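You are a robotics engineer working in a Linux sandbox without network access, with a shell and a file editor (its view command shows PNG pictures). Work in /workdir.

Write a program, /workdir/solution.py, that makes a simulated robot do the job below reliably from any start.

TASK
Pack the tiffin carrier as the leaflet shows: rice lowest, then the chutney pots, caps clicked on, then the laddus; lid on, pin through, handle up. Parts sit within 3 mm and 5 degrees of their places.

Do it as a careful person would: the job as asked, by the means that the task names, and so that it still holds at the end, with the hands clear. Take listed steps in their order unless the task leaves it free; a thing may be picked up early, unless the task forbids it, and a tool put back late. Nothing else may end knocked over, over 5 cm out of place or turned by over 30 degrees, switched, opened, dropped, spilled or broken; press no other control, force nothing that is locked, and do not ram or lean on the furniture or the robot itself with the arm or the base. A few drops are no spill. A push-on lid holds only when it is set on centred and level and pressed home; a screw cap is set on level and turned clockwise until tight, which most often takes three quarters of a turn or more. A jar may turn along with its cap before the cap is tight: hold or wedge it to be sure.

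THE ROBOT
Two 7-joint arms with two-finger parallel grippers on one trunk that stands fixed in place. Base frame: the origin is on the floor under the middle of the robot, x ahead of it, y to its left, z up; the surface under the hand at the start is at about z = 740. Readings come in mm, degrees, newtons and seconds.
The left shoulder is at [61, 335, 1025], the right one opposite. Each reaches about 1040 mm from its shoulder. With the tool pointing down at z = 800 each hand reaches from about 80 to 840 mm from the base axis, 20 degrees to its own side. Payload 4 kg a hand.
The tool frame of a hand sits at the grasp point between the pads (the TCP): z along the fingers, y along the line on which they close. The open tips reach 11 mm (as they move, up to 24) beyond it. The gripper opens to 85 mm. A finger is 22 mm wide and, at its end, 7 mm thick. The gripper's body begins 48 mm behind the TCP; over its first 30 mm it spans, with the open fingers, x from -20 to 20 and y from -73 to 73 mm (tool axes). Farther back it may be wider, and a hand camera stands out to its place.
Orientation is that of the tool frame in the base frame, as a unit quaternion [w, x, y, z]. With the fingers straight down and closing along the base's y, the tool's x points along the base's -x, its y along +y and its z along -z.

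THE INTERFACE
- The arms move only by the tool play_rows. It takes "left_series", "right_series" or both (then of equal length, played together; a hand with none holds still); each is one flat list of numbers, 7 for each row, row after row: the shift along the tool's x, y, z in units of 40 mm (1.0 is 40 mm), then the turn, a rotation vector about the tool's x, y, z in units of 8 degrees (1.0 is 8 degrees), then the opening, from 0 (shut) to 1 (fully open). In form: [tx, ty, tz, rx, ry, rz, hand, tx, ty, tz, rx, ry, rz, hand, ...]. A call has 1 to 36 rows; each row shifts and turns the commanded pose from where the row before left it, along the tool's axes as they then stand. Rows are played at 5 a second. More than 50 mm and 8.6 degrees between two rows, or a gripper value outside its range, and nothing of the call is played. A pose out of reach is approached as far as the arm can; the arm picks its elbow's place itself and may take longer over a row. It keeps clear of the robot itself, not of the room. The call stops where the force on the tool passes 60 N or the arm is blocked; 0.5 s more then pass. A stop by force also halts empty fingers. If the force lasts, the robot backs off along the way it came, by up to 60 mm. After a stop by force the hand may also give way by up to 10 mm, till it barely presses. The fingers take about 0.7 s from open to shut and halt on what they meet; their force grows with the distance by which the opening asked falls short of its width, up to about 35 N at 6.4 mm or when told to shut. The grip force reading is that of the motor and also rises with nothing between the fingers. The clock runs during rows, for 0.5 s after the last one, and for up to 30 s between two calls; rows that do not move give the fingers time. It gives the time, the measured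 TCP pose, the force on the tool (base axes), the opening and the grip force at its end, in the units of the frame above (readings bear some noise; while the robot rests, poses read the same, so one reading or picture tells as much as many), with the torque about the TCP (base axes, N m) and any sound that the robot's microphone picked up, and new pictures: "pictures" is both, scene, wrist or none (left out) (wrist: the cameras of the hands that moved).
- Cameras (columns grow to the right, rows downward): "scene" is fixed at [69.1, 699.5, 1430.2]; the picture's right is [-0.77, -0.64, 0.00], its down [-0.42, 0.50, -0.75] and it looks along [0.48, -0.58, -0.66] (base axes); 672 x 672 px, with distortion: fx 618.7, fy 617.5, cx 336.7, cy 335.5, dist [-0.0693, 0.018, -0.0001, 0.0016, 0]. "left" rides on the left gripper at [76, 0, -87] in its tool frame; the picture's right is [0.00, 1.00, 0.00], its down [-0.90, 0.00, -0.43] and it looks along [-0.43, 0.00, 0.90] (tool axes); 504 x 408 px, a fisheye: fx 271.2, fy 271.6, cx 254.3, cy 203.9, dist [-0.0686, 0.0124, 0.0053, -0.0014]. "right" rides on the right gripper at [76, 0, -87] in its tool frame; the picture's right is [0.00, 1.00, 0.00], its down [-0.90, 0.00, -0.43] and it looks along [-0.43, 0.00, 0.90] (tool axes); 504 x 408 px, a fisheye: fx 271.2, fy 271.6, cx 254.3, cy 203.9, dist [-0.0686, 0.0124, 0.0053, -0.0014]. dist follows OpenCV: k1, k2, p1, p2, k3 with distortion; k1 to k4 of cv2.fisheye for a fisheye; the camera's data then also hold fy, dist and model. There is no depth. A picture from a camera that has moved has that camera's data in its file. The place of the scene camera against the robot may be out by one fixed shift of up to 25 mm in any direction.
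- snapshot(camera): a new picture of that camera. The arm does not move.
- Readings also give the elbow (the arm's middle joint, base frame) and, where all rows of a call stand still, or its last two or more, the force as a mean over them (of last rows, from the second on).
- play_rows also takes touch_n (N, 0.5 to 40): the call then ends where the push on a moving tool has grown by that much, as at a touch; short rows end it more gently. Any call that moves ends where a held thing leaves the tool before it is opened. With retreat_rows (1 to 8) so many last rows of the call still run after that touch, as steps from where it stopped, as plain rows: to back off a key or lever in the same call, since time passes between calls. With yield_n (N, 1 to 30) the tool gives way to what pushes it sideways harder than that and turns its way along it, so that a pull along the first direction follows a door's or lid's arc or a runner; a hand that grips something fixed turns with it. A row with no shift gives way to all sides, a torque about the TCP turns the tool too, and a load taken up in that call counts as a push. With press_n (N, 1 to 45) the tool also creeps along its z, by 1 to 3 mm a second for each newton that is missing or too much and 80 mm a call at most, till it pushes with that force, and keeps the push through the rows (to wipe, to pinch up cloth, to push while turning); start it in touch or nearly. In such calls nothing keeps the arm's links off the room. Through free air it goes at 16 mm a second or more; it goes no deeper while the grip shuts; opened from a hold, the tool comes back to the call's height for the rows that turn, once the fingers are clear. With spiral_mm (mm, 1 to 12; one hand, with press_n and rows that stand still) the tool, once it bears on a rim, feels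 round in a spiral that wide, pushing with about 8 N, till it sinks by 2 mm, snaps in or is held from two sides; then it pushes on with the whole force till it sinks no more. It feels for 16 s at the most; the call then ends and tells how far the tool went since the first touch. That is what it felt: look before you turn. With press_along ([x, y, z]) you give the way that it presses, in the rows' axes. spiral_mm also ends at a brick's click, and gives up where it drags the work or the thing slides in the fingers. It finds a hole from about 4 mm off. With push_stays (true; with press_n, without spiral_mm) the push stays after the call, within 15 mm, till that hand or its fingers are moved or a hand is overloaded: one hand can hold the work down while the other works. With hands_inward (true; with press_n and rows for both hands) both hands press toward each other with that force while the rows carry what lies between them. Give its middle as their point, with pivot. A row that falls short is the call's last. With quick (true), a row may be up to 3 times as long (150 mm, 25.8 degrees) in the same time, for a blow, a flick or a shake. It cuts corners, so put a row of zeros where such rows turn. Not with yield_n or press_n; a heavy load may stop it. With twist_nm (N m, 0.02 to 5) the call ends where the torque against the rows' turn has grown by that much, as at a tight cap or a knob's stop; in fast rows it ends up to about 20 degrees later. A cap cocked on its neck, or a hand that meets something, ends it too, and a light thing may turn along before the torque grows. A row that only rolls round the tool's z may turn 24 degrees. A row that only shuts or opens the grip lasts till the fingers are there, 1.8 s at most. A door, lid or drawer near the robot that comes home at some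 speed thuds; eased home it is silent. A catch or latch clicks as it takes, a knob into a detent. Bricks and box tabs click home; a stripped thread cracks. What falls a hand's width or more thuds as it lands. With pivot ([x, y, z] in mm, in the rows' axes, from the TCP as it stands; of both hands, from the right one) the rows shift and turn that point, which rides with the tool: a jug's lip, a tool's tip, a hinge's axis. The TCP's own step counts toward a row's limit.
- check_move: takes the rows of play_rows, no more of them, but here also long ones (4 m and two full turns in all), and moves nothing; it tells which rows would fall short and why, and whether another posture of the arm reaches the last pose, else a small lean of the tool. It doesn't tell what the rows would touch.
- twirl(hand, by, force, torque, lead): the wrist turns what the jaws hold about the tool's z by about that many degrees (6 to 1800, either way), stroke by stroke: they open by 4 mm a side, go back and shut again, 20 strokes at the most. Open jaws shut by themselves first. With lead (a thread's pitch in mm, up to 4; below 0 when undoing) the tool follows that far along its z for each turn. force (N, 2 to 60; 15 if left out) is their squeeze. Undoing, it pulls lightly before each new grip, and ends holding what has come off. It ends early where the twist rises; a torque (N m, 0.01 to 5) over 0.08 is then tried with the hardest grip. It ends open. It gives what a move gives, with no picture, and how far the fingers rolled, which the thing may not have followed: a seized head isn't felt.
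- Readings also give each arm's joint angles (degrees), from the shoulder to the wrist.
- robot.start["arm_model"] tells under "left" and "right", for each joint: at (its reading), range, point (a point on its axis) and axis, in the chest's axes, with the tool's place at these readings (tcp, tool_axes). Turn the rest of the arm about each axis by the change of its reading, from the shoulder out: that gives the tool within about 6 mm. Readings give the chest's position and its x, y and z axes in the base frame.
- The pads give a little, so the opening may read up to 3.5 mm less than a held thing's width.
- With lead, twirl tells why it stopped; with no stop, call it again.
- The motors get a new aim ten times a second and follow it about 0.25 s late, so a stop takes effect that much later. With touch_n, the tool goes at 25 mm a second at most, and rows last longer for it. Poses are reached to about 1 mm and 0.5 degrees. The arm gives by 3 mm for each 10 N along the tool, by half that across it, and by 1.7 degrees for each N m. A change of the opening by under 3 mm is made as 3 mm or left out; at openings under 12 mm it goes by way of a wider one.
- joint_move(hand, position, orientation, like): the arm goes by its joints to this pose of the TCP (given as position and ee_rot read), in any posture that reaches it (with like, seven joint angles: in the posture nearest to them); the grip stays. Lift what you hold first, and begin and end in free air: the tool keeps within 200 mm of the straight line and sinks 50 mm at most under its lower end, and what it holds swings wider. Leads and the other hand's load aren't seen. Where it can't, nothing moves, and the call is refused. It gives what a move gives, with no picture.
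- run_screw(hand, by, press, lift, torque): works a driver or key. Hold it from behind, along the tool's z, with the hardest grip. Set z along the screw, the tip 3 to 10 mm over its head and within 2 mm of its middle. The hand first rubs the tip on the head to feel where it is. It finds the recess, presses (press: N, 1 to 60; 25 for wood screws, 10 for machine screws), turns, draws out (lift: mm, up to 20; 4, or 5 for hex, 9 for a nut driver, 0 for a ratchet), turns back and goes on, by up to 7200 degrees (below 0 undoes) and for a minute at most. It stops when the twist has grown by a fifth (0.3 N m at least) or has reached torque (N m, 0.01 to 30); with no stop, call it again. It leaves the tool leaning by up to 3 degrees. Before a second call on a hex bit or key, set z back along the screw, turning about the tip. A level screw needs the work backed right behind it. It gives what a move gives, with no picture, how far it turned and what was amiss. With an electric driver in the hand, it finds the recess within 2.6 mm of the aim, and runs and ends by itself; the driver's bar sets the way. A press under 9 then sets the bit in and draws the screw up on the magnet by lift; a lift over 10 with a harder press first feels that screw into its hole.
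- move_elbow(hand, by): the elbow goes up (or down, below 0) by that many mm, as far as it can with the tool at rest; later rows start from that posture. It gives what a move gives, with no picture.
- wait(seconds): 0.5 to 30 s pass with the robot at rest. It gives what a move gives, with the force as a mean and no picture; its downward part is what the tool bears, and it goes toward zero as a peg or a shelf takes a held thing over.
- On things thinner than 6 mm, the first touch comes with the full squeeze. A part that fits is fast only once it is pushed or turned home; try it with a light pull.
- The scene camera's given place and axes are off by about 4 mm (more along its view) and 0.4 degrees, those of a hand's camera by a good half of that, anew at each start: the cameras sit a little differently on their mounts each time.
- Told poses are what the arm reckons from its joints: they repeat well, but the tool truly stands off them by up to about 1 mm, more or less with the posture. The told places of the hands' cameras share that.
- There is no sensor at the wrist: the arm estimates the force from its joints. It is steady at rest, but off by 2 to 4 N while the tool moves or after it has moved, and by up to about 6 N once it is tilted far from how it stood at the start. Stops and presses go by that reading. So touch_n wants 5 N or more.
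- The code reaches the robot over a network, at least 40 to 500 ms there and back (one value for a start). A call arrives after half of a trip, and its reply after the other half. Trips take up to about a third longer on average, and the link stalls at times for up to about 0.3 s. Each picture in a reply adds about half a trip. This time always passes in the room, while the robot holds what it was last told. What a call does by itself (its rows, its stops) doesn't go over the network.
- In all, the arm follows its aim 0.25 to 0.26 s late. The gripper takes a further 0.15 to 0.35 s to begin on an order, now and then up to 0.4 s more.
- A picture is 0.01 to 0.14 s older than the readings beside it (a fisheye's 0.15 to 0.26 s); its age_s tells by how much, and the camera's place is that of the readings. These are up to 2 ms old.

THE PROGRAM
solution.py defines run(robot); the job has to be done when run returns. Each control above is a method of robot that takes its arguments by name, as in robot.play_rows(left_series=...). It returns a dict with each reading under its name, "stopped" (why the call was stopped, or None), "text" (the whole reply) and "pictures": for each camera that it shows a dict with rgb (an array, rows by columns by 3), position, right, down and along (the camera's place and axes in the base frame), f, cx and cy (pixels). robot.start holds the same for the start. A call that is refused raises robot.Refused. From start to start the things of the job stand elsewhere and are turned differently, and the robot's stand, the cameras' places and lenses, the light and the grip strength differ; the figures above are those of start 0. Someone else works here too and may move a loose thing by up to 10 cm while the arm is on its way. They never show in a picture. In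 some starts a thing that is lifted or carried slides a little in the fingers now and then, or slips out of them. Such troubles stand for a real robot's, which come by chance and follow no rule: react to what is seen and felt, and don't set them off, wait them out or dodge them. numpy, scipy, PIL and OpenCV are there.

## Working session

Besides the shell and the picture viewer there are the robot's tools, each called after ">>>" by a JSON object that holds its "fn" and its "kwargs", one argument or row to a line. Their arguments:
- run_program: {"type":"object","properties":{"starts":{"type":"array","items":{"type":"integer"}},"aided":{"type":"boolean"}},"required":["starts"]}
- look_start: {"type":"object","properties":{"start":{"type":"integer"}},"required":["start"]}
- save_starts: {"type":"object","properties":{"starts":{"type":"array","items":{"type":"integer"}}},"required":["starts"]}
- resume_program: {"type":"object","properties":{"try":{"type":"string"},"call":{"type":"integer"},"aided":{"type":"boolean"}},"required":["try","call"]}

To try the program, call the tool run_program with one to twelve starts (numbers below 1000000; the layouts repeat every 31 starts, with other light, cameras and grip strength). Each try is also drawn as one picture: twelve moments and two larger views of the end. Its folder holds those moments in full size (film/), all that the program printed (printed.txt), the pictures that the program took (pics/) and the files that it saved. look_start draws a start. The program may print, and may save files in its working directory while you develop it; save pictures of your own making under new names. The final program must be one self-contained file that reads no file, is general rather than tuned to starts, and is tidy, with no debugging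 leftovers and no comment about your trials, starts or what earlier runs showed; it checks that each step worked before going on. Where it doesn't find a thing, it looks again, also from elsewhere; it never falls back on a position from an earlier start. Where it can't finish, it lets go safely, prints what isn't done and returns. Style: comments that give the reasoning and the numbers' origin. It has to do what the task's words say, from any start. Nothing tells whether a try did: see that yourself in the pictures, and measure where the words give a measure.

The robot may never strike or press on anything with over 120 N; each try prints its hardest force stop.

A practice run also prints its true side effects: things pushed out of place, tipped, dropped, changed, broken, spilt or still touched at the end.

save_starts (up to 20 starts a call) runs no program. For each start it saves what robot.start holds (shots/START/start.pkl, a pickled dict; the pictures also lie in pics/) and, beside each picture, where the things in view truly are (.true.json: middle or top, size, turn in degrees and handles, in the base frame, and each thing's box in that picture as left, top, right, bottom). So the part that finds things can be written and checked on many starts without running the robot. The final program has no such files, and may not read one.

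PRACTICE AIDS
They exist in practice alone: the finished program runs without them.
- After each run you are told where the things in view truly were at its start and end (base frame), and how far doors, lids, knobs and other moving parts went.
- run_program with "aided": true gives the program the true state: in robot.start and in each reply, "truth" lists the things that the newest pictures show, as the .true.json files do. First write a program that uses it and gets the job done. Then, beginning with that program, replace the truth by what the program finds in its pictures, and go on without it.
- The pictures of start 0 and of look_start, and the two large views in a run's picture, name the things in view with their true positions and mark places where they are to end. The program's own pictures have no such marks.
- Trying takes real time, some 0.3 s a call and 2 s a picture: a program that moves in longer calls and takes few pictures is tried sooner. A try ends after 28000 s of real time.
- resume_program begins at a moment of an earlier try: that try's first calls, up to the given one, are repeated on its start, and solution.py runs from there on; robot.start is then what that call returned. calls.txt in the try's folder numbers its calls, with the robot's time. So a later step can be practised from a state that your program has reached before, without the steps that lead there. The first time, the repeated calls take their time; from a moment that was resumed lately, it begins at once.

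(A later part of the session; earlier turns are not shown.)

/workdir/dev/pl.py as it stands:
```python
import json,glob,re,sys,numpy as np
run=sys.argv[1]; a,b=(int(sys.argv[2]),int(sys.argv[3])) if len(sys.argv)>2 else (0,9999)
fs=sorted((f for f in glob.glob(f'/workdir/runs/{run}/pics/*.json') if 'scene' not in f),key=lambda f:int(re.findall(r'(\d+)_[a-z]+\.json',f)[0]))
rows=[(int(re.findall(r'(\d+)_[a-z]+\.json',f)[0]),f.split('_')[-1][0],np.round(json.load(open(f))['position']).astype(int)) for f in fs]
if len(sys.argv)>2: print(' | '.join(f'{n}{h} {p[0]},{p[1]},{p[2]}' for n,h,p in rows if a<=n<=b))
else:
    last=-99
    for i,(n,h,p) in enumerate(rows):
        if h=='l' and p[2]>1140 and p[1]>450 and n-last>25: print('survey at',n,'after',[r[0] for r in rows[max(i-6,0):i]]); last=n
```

>>> {"fn": "run_program", "kwargs": {
  "starts": [1563,1596,1630,1665,1705,1738]
}}

```text
start 1563: the program ran to its end; ended at 1566 s after 590 calls; force stops 0; side effects: none; picture: runs/063_start1563/film.png
truly, at the start (base frame, mm): tiffin frame middle [568.0, -50.0, 843.0], turned -90.0 degrees; rice tier middle [441.0, 138.0, 767.0], turned 41.0 degrees; tiffin tier middle [633.0, 146.0, 767.0], turned -86.0 degrees; tiffin tier middle [649.0, 322.0, 767.0], turned -84.0 degrees; chutney pot middle [555.0, -266.0, 755.0], turned 95.0 degrees; chutney pot middle [456.0, -443.0, 755.0], turned 40.0 degrees; chutney pot middle [451.0, -205.0, 755.0], turned -137.0 degrees; laddu middle [579.0, -175.0, 759.0], turned 115.0 degrees; laddu middle [682.0, -141.0, 759.0], turned 143.0 degrees; laddu middle [723.0, -70.0, 759.0], turned -177.0 degrees; laddu middle [472.0, -305.0, 759.0], turned 56.0 degrees; tiffin lid middle [454.0, 402.0,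 755.0], turned 36.0 degrees; locking pin middle [887.0, -222.0, 754.0], turned 143.0 degrees; blue pot cap middle [834.0, -210.0, 745.0], turned 150.0 degrees; blue pot cap middle [785.0, -429.0, 745.0], turned 115.0 degrees; blue pot cap middle [596.0, -401.0, 745.0], turned -143.0 degrees
truly, at the end (base frame, mm): tiffin frame middle [556.0, -40.0, 843.0], turned -80.0 degrees; rice tier middle [556.0, -39.0, 770.0], turned -39.0 degrees; tiffin tier middle [556.0, -39.0, 820.0], turned -83.0 degrees; tiffin lid middle [555.0, -40.0, 908.0], turned 11.0 degrees; locking pin middle [555.0, -40.0, 927.0], turned -79.0 degrees
the rice tier is no longer where it was

start 1596: the program ran to its end; ended at 1410 s after 596 calls; force stops 0; side effects: none; picture: runs/063_start1596/film.png
truly, at the start (base frame, mm): tiffin frame middle [596.0, -113.0, 843.0], turned -88.0 degrees; rice tier middle [462.0, 74.0, 767.0], turned -91.0 degrees; tiffin tier middle [640.0, 98.0, 767.0], turned -87.0 degrees; tiffin tier middle [677.0, 279.0, 767.0], turned -74.0 degrees; chutney pot middle [773.0, -286.0, 755.0], turned 44.0 degrees; chutney pot middle [467.0, -85.0, 755.0], turned -33.0 degrees; chutney pot middle [572.0, -537.0, 755.0], turned -133.0 degrees; laddu middle [785.0, -123.0, 759.0], turned -91.0 degrees; laddu middle [860.0, -349.0, 759.0], turned -6.0 degrees; laddu middle [429.0, -226.0, 759.0], turned -75.0 degrees; laddu middle [489.0, -473.0, 759.0], turned 133.0 degrees; tiffin lid middle [501.0, 283.0, 755.0], turned -88.0 degrees; locking pin middle [690.0, -314.0, 751.0], turned 103.0 degrees; blue pot cap middle [481.0, -555.0, 745.0], turned -152.0 degrees; blue pot cap middle [496.0, -386.0, 745.0], turned -7.0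 degrees; blue pot cap middle [564.0, -288.0, 745.0], turned -168.0 degrees
truly, at the end (base frame, mm): tiffin frame middle [598.0, -113.0, 843.0], turned -87.0 degrees; rice tier middle [599.0, -112.0, 770.0], turned 112.0 degrees; tiffin tier middle [600.0, -113.0, 820.0], turned -123.0 degrees; tiffin tier middle [599.0, -113.0, 870.0], turned 42.0 degrees; laddu middle [574.0, -143.0, 868.0], turned 69.0 degrees; laddu middle [626.0, -83.0, 868.0], turned 49.0 degrees; laddu middle [570.0, -86.0, 868.0], turned -48.0 degrees; laddu middle [629.0, -140.0, 868.0], turned 15.0 degrees; tiffin lid middle [599.0, -113.0, 908.0], turned 179.0 degrees; locking pin middle [598.0, -112.0, 927.0], turned -86.0 degrees

start 1630: the program ran to its end; ended at 1767 s after 669 calls; force stops 0; side effects: none; picture: runs/063_start1630/film.png
truly, at the start (base frame, mm): tiffin frame middle [610.0, -36.0, 843.0], turned 5.0 degrees; rice tier middle [480.0, 185.0, 767.0], turned -90.0 degrees; tiffin tier middle [660.0, 185.0, 767.0], turned -103.0 degrees; tiffin tier middle [665.0, 399.0, 767.0], turned -113.0 degrees; chutney pot middle [426.0, -142.0, 755.0], turned 172.0 degrees; chutney pot middle [460.0, 31.0, 755.0], turned 116.0 degrees; chutney pot middle [549.0, -255.0, 755.0], turned 45.0 degrees; laddu middle [734.0, 40.0, 759.0], turned -69.0 degrees; laddu middle [471.0, -279.0, 759.0], turned 147.0 degrees; laddu middle [535.0, -330.0, 759.0], turned 3.0 degrees; laddu middle [583.0, -175.0, 759.0], turned 146.0 degrees; tiffin lid middle [464.0, 413.0, 755.0], turned 59.0 degrees; locking pin middle [733.0, -251.0, 751.0], turned -173.0 degrees; blue pot cap middle [466.0, -62.0, 745.0], turned 116.0 degrees; blue pot cap middle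 [812.0, -277.0, 745.0], turned -6.0 degrees; blue pot cap middle [466.0, -434.0, 745.0], turned 139.0 degrees
truly, at the end (base frame, mm): tiffin frame middle [609.0, -36.0, 843.0], turned -84.0 degrees; rice tier middle [610.0, -36.0, 770.0], turned -163.0 degrees; tiffin tier middle [610.0, -36.0, 870.0], turned -140.0 degrees; tiffin tier middle [610.0, -36.0, 820.0], turned 6.0 degrees; tiffin lid middle [610.0, -37.0, 908.0], turned 29.0 degrees; locking pin middle [609.0, -37.0, 927.0], turned -84.0 degrees
the tier is no longer where it was

start 1665: the program ran to its end; ended at 1809 s after 677 calls; force stops 0; side effects: none; picture: runs/063_start1665/film.png
truly, at the start (base frame, mm): tiffin frame middle [559.0, -74.0, 843.0], turned 176.0 degrees; rice tier middle [477.0, 135.0, 767.0], turned -74.0 degrees; tiffin tier middle [657.0, 145.0, 767.0], turned -96.0 degrees; tiffin tier middle [652.0, 329.0, 767.0], turned -83.0 degrees; chutney pot middle [424.0, -48.0, 755.0], turned -117.0 degrees; chutney pot middle [461.0, -562.0, 755.0], turned 169.0 degrees; chutney pot middle [514.0, -402.0, 755.0], turned -105.0 degrees; laddu middle [592.0, -242.0, 759.0], turned -90.0 degrees; laddu middle [740.0, -59.0, 759.0], turned -100.0 degrees; laddu middle [737.0, -131.0, 759.0], turned 105.0 degrees; laddu middle [660.0, -530.0, 759.0], turned 22.0 degrees; tiffin lid middle [474.0, 344.0, 755.0], turned -89.0 degrees; locking pin middle [789.0, -448.0, 757.0], turned -175.0 degrees; blue pot cap middle [487.0, -202.0, 745.0], turned 127.0 degrees; blue pot cap middle [543.0, -566.0, 745.0], turned 63.0 degrees; blue pot cap middle [768.0, -432.0, 746.0], turned -101.0 degrees
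truly, at the end (base frame, mm): tiffin frame middle [569.0, -54.0, 843.0], turned -85.0 degrees; rice tier middle [569.0, -54.0, 770.0], turned -151.0 degrees; tiffin tier middle [569.0, -54.0, 820.0], turned -122.0 degrees; tiffin tier middle [570.0, -54.0, 870.0], turned 49.0 degrees; tiffin lid middle [570.0, -54.0, 908.0], turned -119.0 degrees; locking pin middle [568.0, -55.0, 927.0], turned -85.0 degrees
the rice tier has slid in the fingers

start 1705: the program ran to its end; ended at 2288 s after 834 calls; force stops 0; side effects: none; picture: runs/063_start1705/film.png
truly, at the start (base frame, mm): tiffin frame middle [541.0, 25.0, 843.0], turned -68.0 degrees; rice tier middle [484.0, 221.0, 767.0], turned -100.0 degrees; tiffin tier middle [650.0, 235.0, 767.0], turned -90.0 degrees; tiffin tier middle [650.0, 405.0, 767.0], turned -90.0 degrees; chutney pot middle [433.0, -400.0, 755.0], turned -136.0 degrees; chutney pot middle [593.0, -144.0, 755.0], turned 180.0 degrees; chutney pot middle [602.0, -240.0, 755.0], turned -132.0 degrees; laddu middle [423.0, -117.0, 759.0], turned -32.0 degrees; laddu middle [511.0, -195.0, 759.0], turned 76.0 degrees; laddu middle [575.0, -357.0, 759.0], turned 78.0 degrees; laddu middle [503.0, -298.0, 759.0], turned 54.0 degrees; tiffin lid middle [469.0, 425.0, 755.0], turned -46.0 degrees; locking pin middle [832.0, -250.0, 746.0], turned 166.0 degrees; blue pot cap middle [694.0, -82.0, 745.0], turned 152.0 degrees; blue pot cap middle [378.0, 46.0, 745.0], turned 14.0 degrees; blue pot cap middle [426.0, -266.0, 745.0], turned 156.0 degrees
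truly, at the end (base frame, mm): tiffin frame middle [543.0, 26.0, 843.0], turned -69.0 degrees; rice tier middle [543.0, 26.0, 770.0], turned -146.0 degrees; tiffin tier middle [544.0, 26.0, 820.0], turned -64.0 degrees; tiffin tier middle [544.0, 26.0, 870.0], turned 74.0 degrees; tiffin lid middle [544.0, 26.0, 908.0], turned -60.0 degrees; locking pin middle [542.0, 28.0, 927.0], turned -69.0 degrees
something is in the way of the tier
the right arm was stopped in row 6 (right hand): the held thing left the tool

start 1738: the program ran to its end; ended at 2940 s after 1023 calls; force stops 0; side effects: none; picture: runs/063_start1738/film.png
truly, at the start (base frame, mm): tiffin frame middle [600.0, -42.0, 843.0], turned -93.0 degrees; rice tier middle [452.0, 154.0, 767.0], turned 19.0 degrees; tiffin tier middle [636.0, 127.0, 767.0], turned -94.0 degrees; tiffin tier middle [641.0, 325.0, 767.0], turned -85.0 degrees; chutney pot middle [446.0, -320.0, 755.0], turned 159.0 degrees; chutney pot middle [464.0, -100.0, 755.0], turned -61.0 degrees; chutney pot middle [765.0, -339.0, 755.0], turned -122.0 degrees; laddu middle [511.0, -242.0, 759.0], turned 55.0 degrees; laddu middle [723.0, -107.0, 759.0], turned 5.0 degrees; laddu middle [550.0, -442.0, 759.0], turned 45.0 degrees; laddu middle [493.0, -508.0, 759.0], turned -96.0 degrees; tiffin lid middle [457.0, 351.0, 755.0], turned -72.0 degrees; locking pin middle [794.0, -95.0, 746.0], turned 82.0 degrees; blue pot cap middle [846.0, -43.0, 745.0], turned 117.0 degrees; blue pot cap middle [609.0, -267.0, 745.0], turned 4.0 degrees; blue pot cap middle [446.0, -432.0, 745.0], turned 179.0 degrees
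truly, at the end (base frame, mm): tiffin frame middle [600.0, -42.0, 843.0], turned -93.0 degrees; rice tier middle [601.0, -42.0, 770.0], turned -148.0 degrees; tiffin tier middle [601.0, -42.0, 820.0], turned -103.0 degrees; tiffin tier middle [641.0, 325.0, 767.0], turned -85.0 degrees; chutney pot middle [637.0, -44.0, 814.0], turned -19.0 degrees; chutney pot middle [581.0, -72.0, 814.0], turned 163.0 degrees; laddu middle [511.0, -242.0, 759.0], turned 55.0 degrees; laddu middle [723.0, -107.0, 759.0], turned 5.0 degrees; laddu middle [550.0, -442.0, 759.0], turned 45.0 degrees; laddu middle [493.0, -508.0, 759.0], turned -96.0 degrees; tiffin lid middle [457.0, 351.0, 755.0], turned -72.0 degrees; locking pin middle [794.0, -95.0, 746.0], turned 82.0 degrees; blue pot cap middle [584.0, -10.0, 827.0], turned 146.0 degrees; blue pot cap middle [637.0, -44.0, 827.0], turned 9.0 degrees
the rice tier has slid in the fingers
the cap is no longer where it was
the right arm was stopped in row 12 (right hand): the held thing left the tool
not found: cap
not found: cap
no upright cap is to be seen
no upright cap is to be seen
no upright cap is to be seen
no upright cap is to be seen
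no upright cap is to be seen
the fingers missed the cap
no upright cap is to be seen
no upright cap is to be seen
Not done: cap, tier, laddu, laddu, laddu, laddu, lid, pin, handle
```

```bash
cd /workdir/dev; python3 pl.py 063_start1738; ls ../runs/063_start1738/pics | tail -3
```

```text
survey at 8 after [0, 0]
survey at 114 after [82, 86, 91, 97, 100, 104]
survey at 292 after [268, 276, 278, 282, 284, 290]
survey at 458 after [430, 442, 444, 448, 450, 452]
survey at 522 after [501, 505, 509, 514, 516, 518]
survey at 570 after [553, 557, 559, 561, 563, 568]
survey at 637 after [617, 620, 623, 627, 631, 633]
survey at 709 after [688, 692, 696, 698, 700, 704]
survey at 758 after [743, 745, 747, 749, 752, 756]
survey at 825 after [805, 808, 810, 814, 818, 820]
survey at 895 after [875, 879, 883, 885, 887, 891]
survey at 956 after [934, 936, 940, 943, 946, 954]
survey at 1028 after [1008, 1012, 1014, 1016, 1020, 1024]
994_right.png
997_right.json
997_right.png
```

View /workdir/runs/063_start1738/film.png

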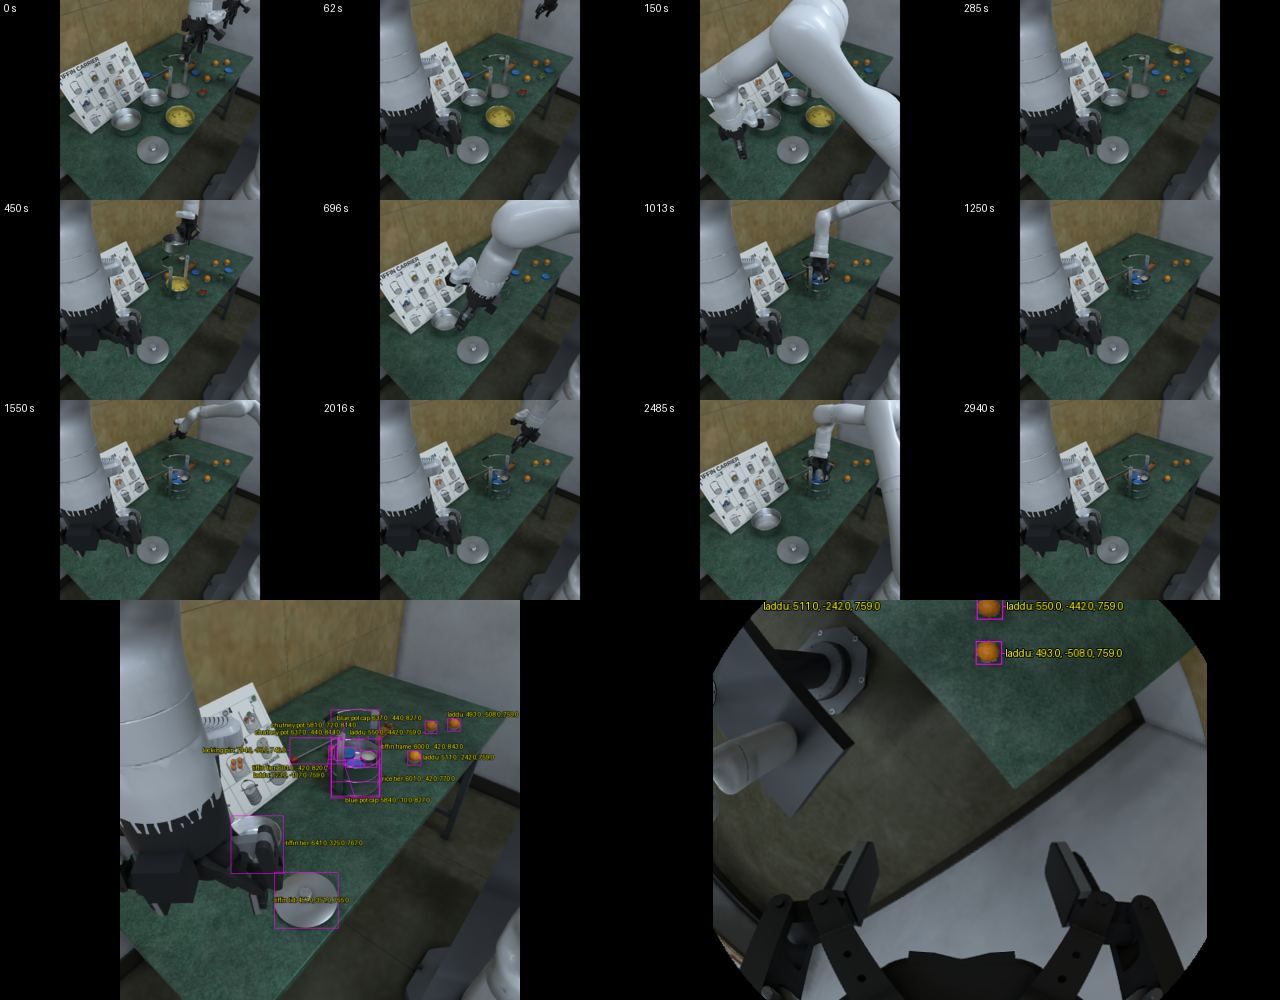

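```bash
cd /workdir/dev; ls; cat mp.py; ls -d /workdir/*063* /workdir/*/*063* 2>/dev/null | head
```

```text
bak27
bak31
bak33
bak34
bak35
bak39
bak40
bak41
bak45
bak50
bak57
base.py
big.py
cache
cal.py
cal020.pkl
col.py
dbg.py
dv.sh
e1.py
e10.py
e11.py
e12.py
e13.py
e14.py
e15.py
e16.py
e17.py
e18.py
e19.py
e2.py
e20.py
e21.py
e22.py
e23.py
e24.py
e25.py
e26.py
e27.py
e28.py
e29.py
e3.py
e30.py
e31.py
e32.py
e4.py
e5.py
e6.py
e7.py
e7lib.py
e8.py
e9.py
ed.py
end_more.json
ends.py
final_p28.py
final_p29.py
final_p30.py
final_p34.py
gr.py
hand_prof.pkl
hand_rows.pkl
inner.py
lay.py
ld.py
ld2.py
ld3.py
lg.py
lint.py
m1.py
m2.py
mc.py
mc1.txt
mc2.txt
mk.sh
mk2.sh
mp.py
o1.txt
o2.txt
p1.py
p10.py
p11.py
p12.py
p13.py
p14.py
p15.py
p16.py
p17.py
p18.py
p19.py
p2.py
p20.py
p21.py
p22.py
p23.py
p24.py
p25.py
p26.py
p27.py
p28.py
p29.py
p3.py
p30.py
p31.py
p32.py
p33.py
p4.py
p5.py
p6.py
p7.py
p8.py
p9.py
pins.pkl
pl.py
plan1.py
plan2.py
plan3.py
plan4.py
plan5.py
rect.py
rt.py
s1.py
s1_old.py
s2.py
s2_old.py
s3.py
s3_old.py
s4.py
s5.py
s6.py
s6_024.py
s6_025.py
show.py
sim.py
sol33.py
sol_025.py
st1.py
st2.py
st3.py
st4.py
t1.py
t10.py
t11.py
t12.py
t13.py
t14.py
t2.py
t20.py
t21.py
t22.py
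t23.py
t24.py
t25.py
t26.py
t27.py
t28.py
t3.py
t30.py
t31.py
t32.py
t33.py
t34.py
t35.py
t36.py
t37.py
t38.py
t39.py
t4.py
t40.py
t41.py
t42.py
t43.py
t44.py
t45.py
t46.py
t47.py
t48.py
t49.py
t5.py
t50.py
t51.py
t52.py
t6.py
t7.py
t8.py
t9.py
tcases.pkl
tilted.pkl
tl1.py
tl10.py
tl11.py
tl12.py
tl13.py
tl2.py
tl3.py
tl4.py
tl5.py
tl6.py
tl7.py
tl8.py
tl9.py
tr.py
import sys,glob,numpy as np,cv2
run=sys.argv[1]; ims=[]
for n in sys.argv[2:]:
    f=[f for f in glob.glob(f'/workdir/runs/{run}/pics/{int(n):03d}_*.png') if 'scene' not in f][0]
    im=cv2.imread(f); cv2.putText(im,n,(5,20),0,0.7,(0,0,255),2); ims.append(im)
while len(ims)%3: ims.append(0*ims[0])
cv2.imwrite('/workdir/v/m.png',np.vstack([np.hstack(ims[i:i+3]) for i in range(0,len(ims),3)]))
/workdir/runs/063_start1563
/workdir/runs/063_start1596
/workdir/runs/063_start1630
/workdir/runs/063_start1665
/workdir/runs/063_start1705
/workdir/runs/063_start1738
```

```bash
cd /workdir/dev; wc -l s1.py s2.py s3.py s4.py s5.py s6.py
```

```text
   208 s1.py
   221 s2.py
   269 s3.py
   500 s4.py
   413 s5.py
   818 s6.py
  2429 total
```

```bash
cd /workdir/dev; cat ../runs/063_start1738/printed.txt | head -60; ls ../runs/063_start1738; python3 pl.py 063_start1738 440 530
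```

```text
the rice tier has slid in the fingers
the cap is no longer where it was
the right arm was stopped in row 12 (right hand): the held thing left the tool
not found: cap
not found: cap
no upright cap is to be seen
no upright cap is to be seen
no upright cap is to be seen
no upright cap is to be seen
no upright cap is to be seen
the fingers missed the cap
no upright cap is to be seen
no upright cap is to be seen
Not done: cap, tier, laddu, laddu, laddu, laddu, lid, pin, handle
calls.txt
film
film.png
pics
printed.txt
solution.py
442r 599,-43,1129 | 444r 831,-59,1131 | 448r 870,-46,936 | 450r 870,-46,876 | 452r 870,-46,877 | 458l 452,489,1148 | 460l 656,572,1146 | 462l 673,133,1147 | 464l 462,201,1148 | 467l 548,405,1128 | 470l 548,256,1127 | 474r 450,-489,1148 | 476r 654,-571,1148 | 478r 669,-132,1150 | 480r 460,-200,1148 | 482r 547,-404,1128 | 485r 548,-255,1129 | 489r 601,-42,1126 | 492r 654,-46,1128 | 494r 575,5,1129 | 496r 570,-90,1128 | 498r 938,-94,940 | 501r 912,-615,940 | 505l 729,77,1106 | 509r 706,-10,1109 | 514l 532,42,936 | 516l 643,82,937 | 518l 585,181,938 | 522l 438,556,1148 | 524l 626,672,1147 | 526l 713,229,1148 | 528l 495,263,1147 | 530l 550,483,1128
```

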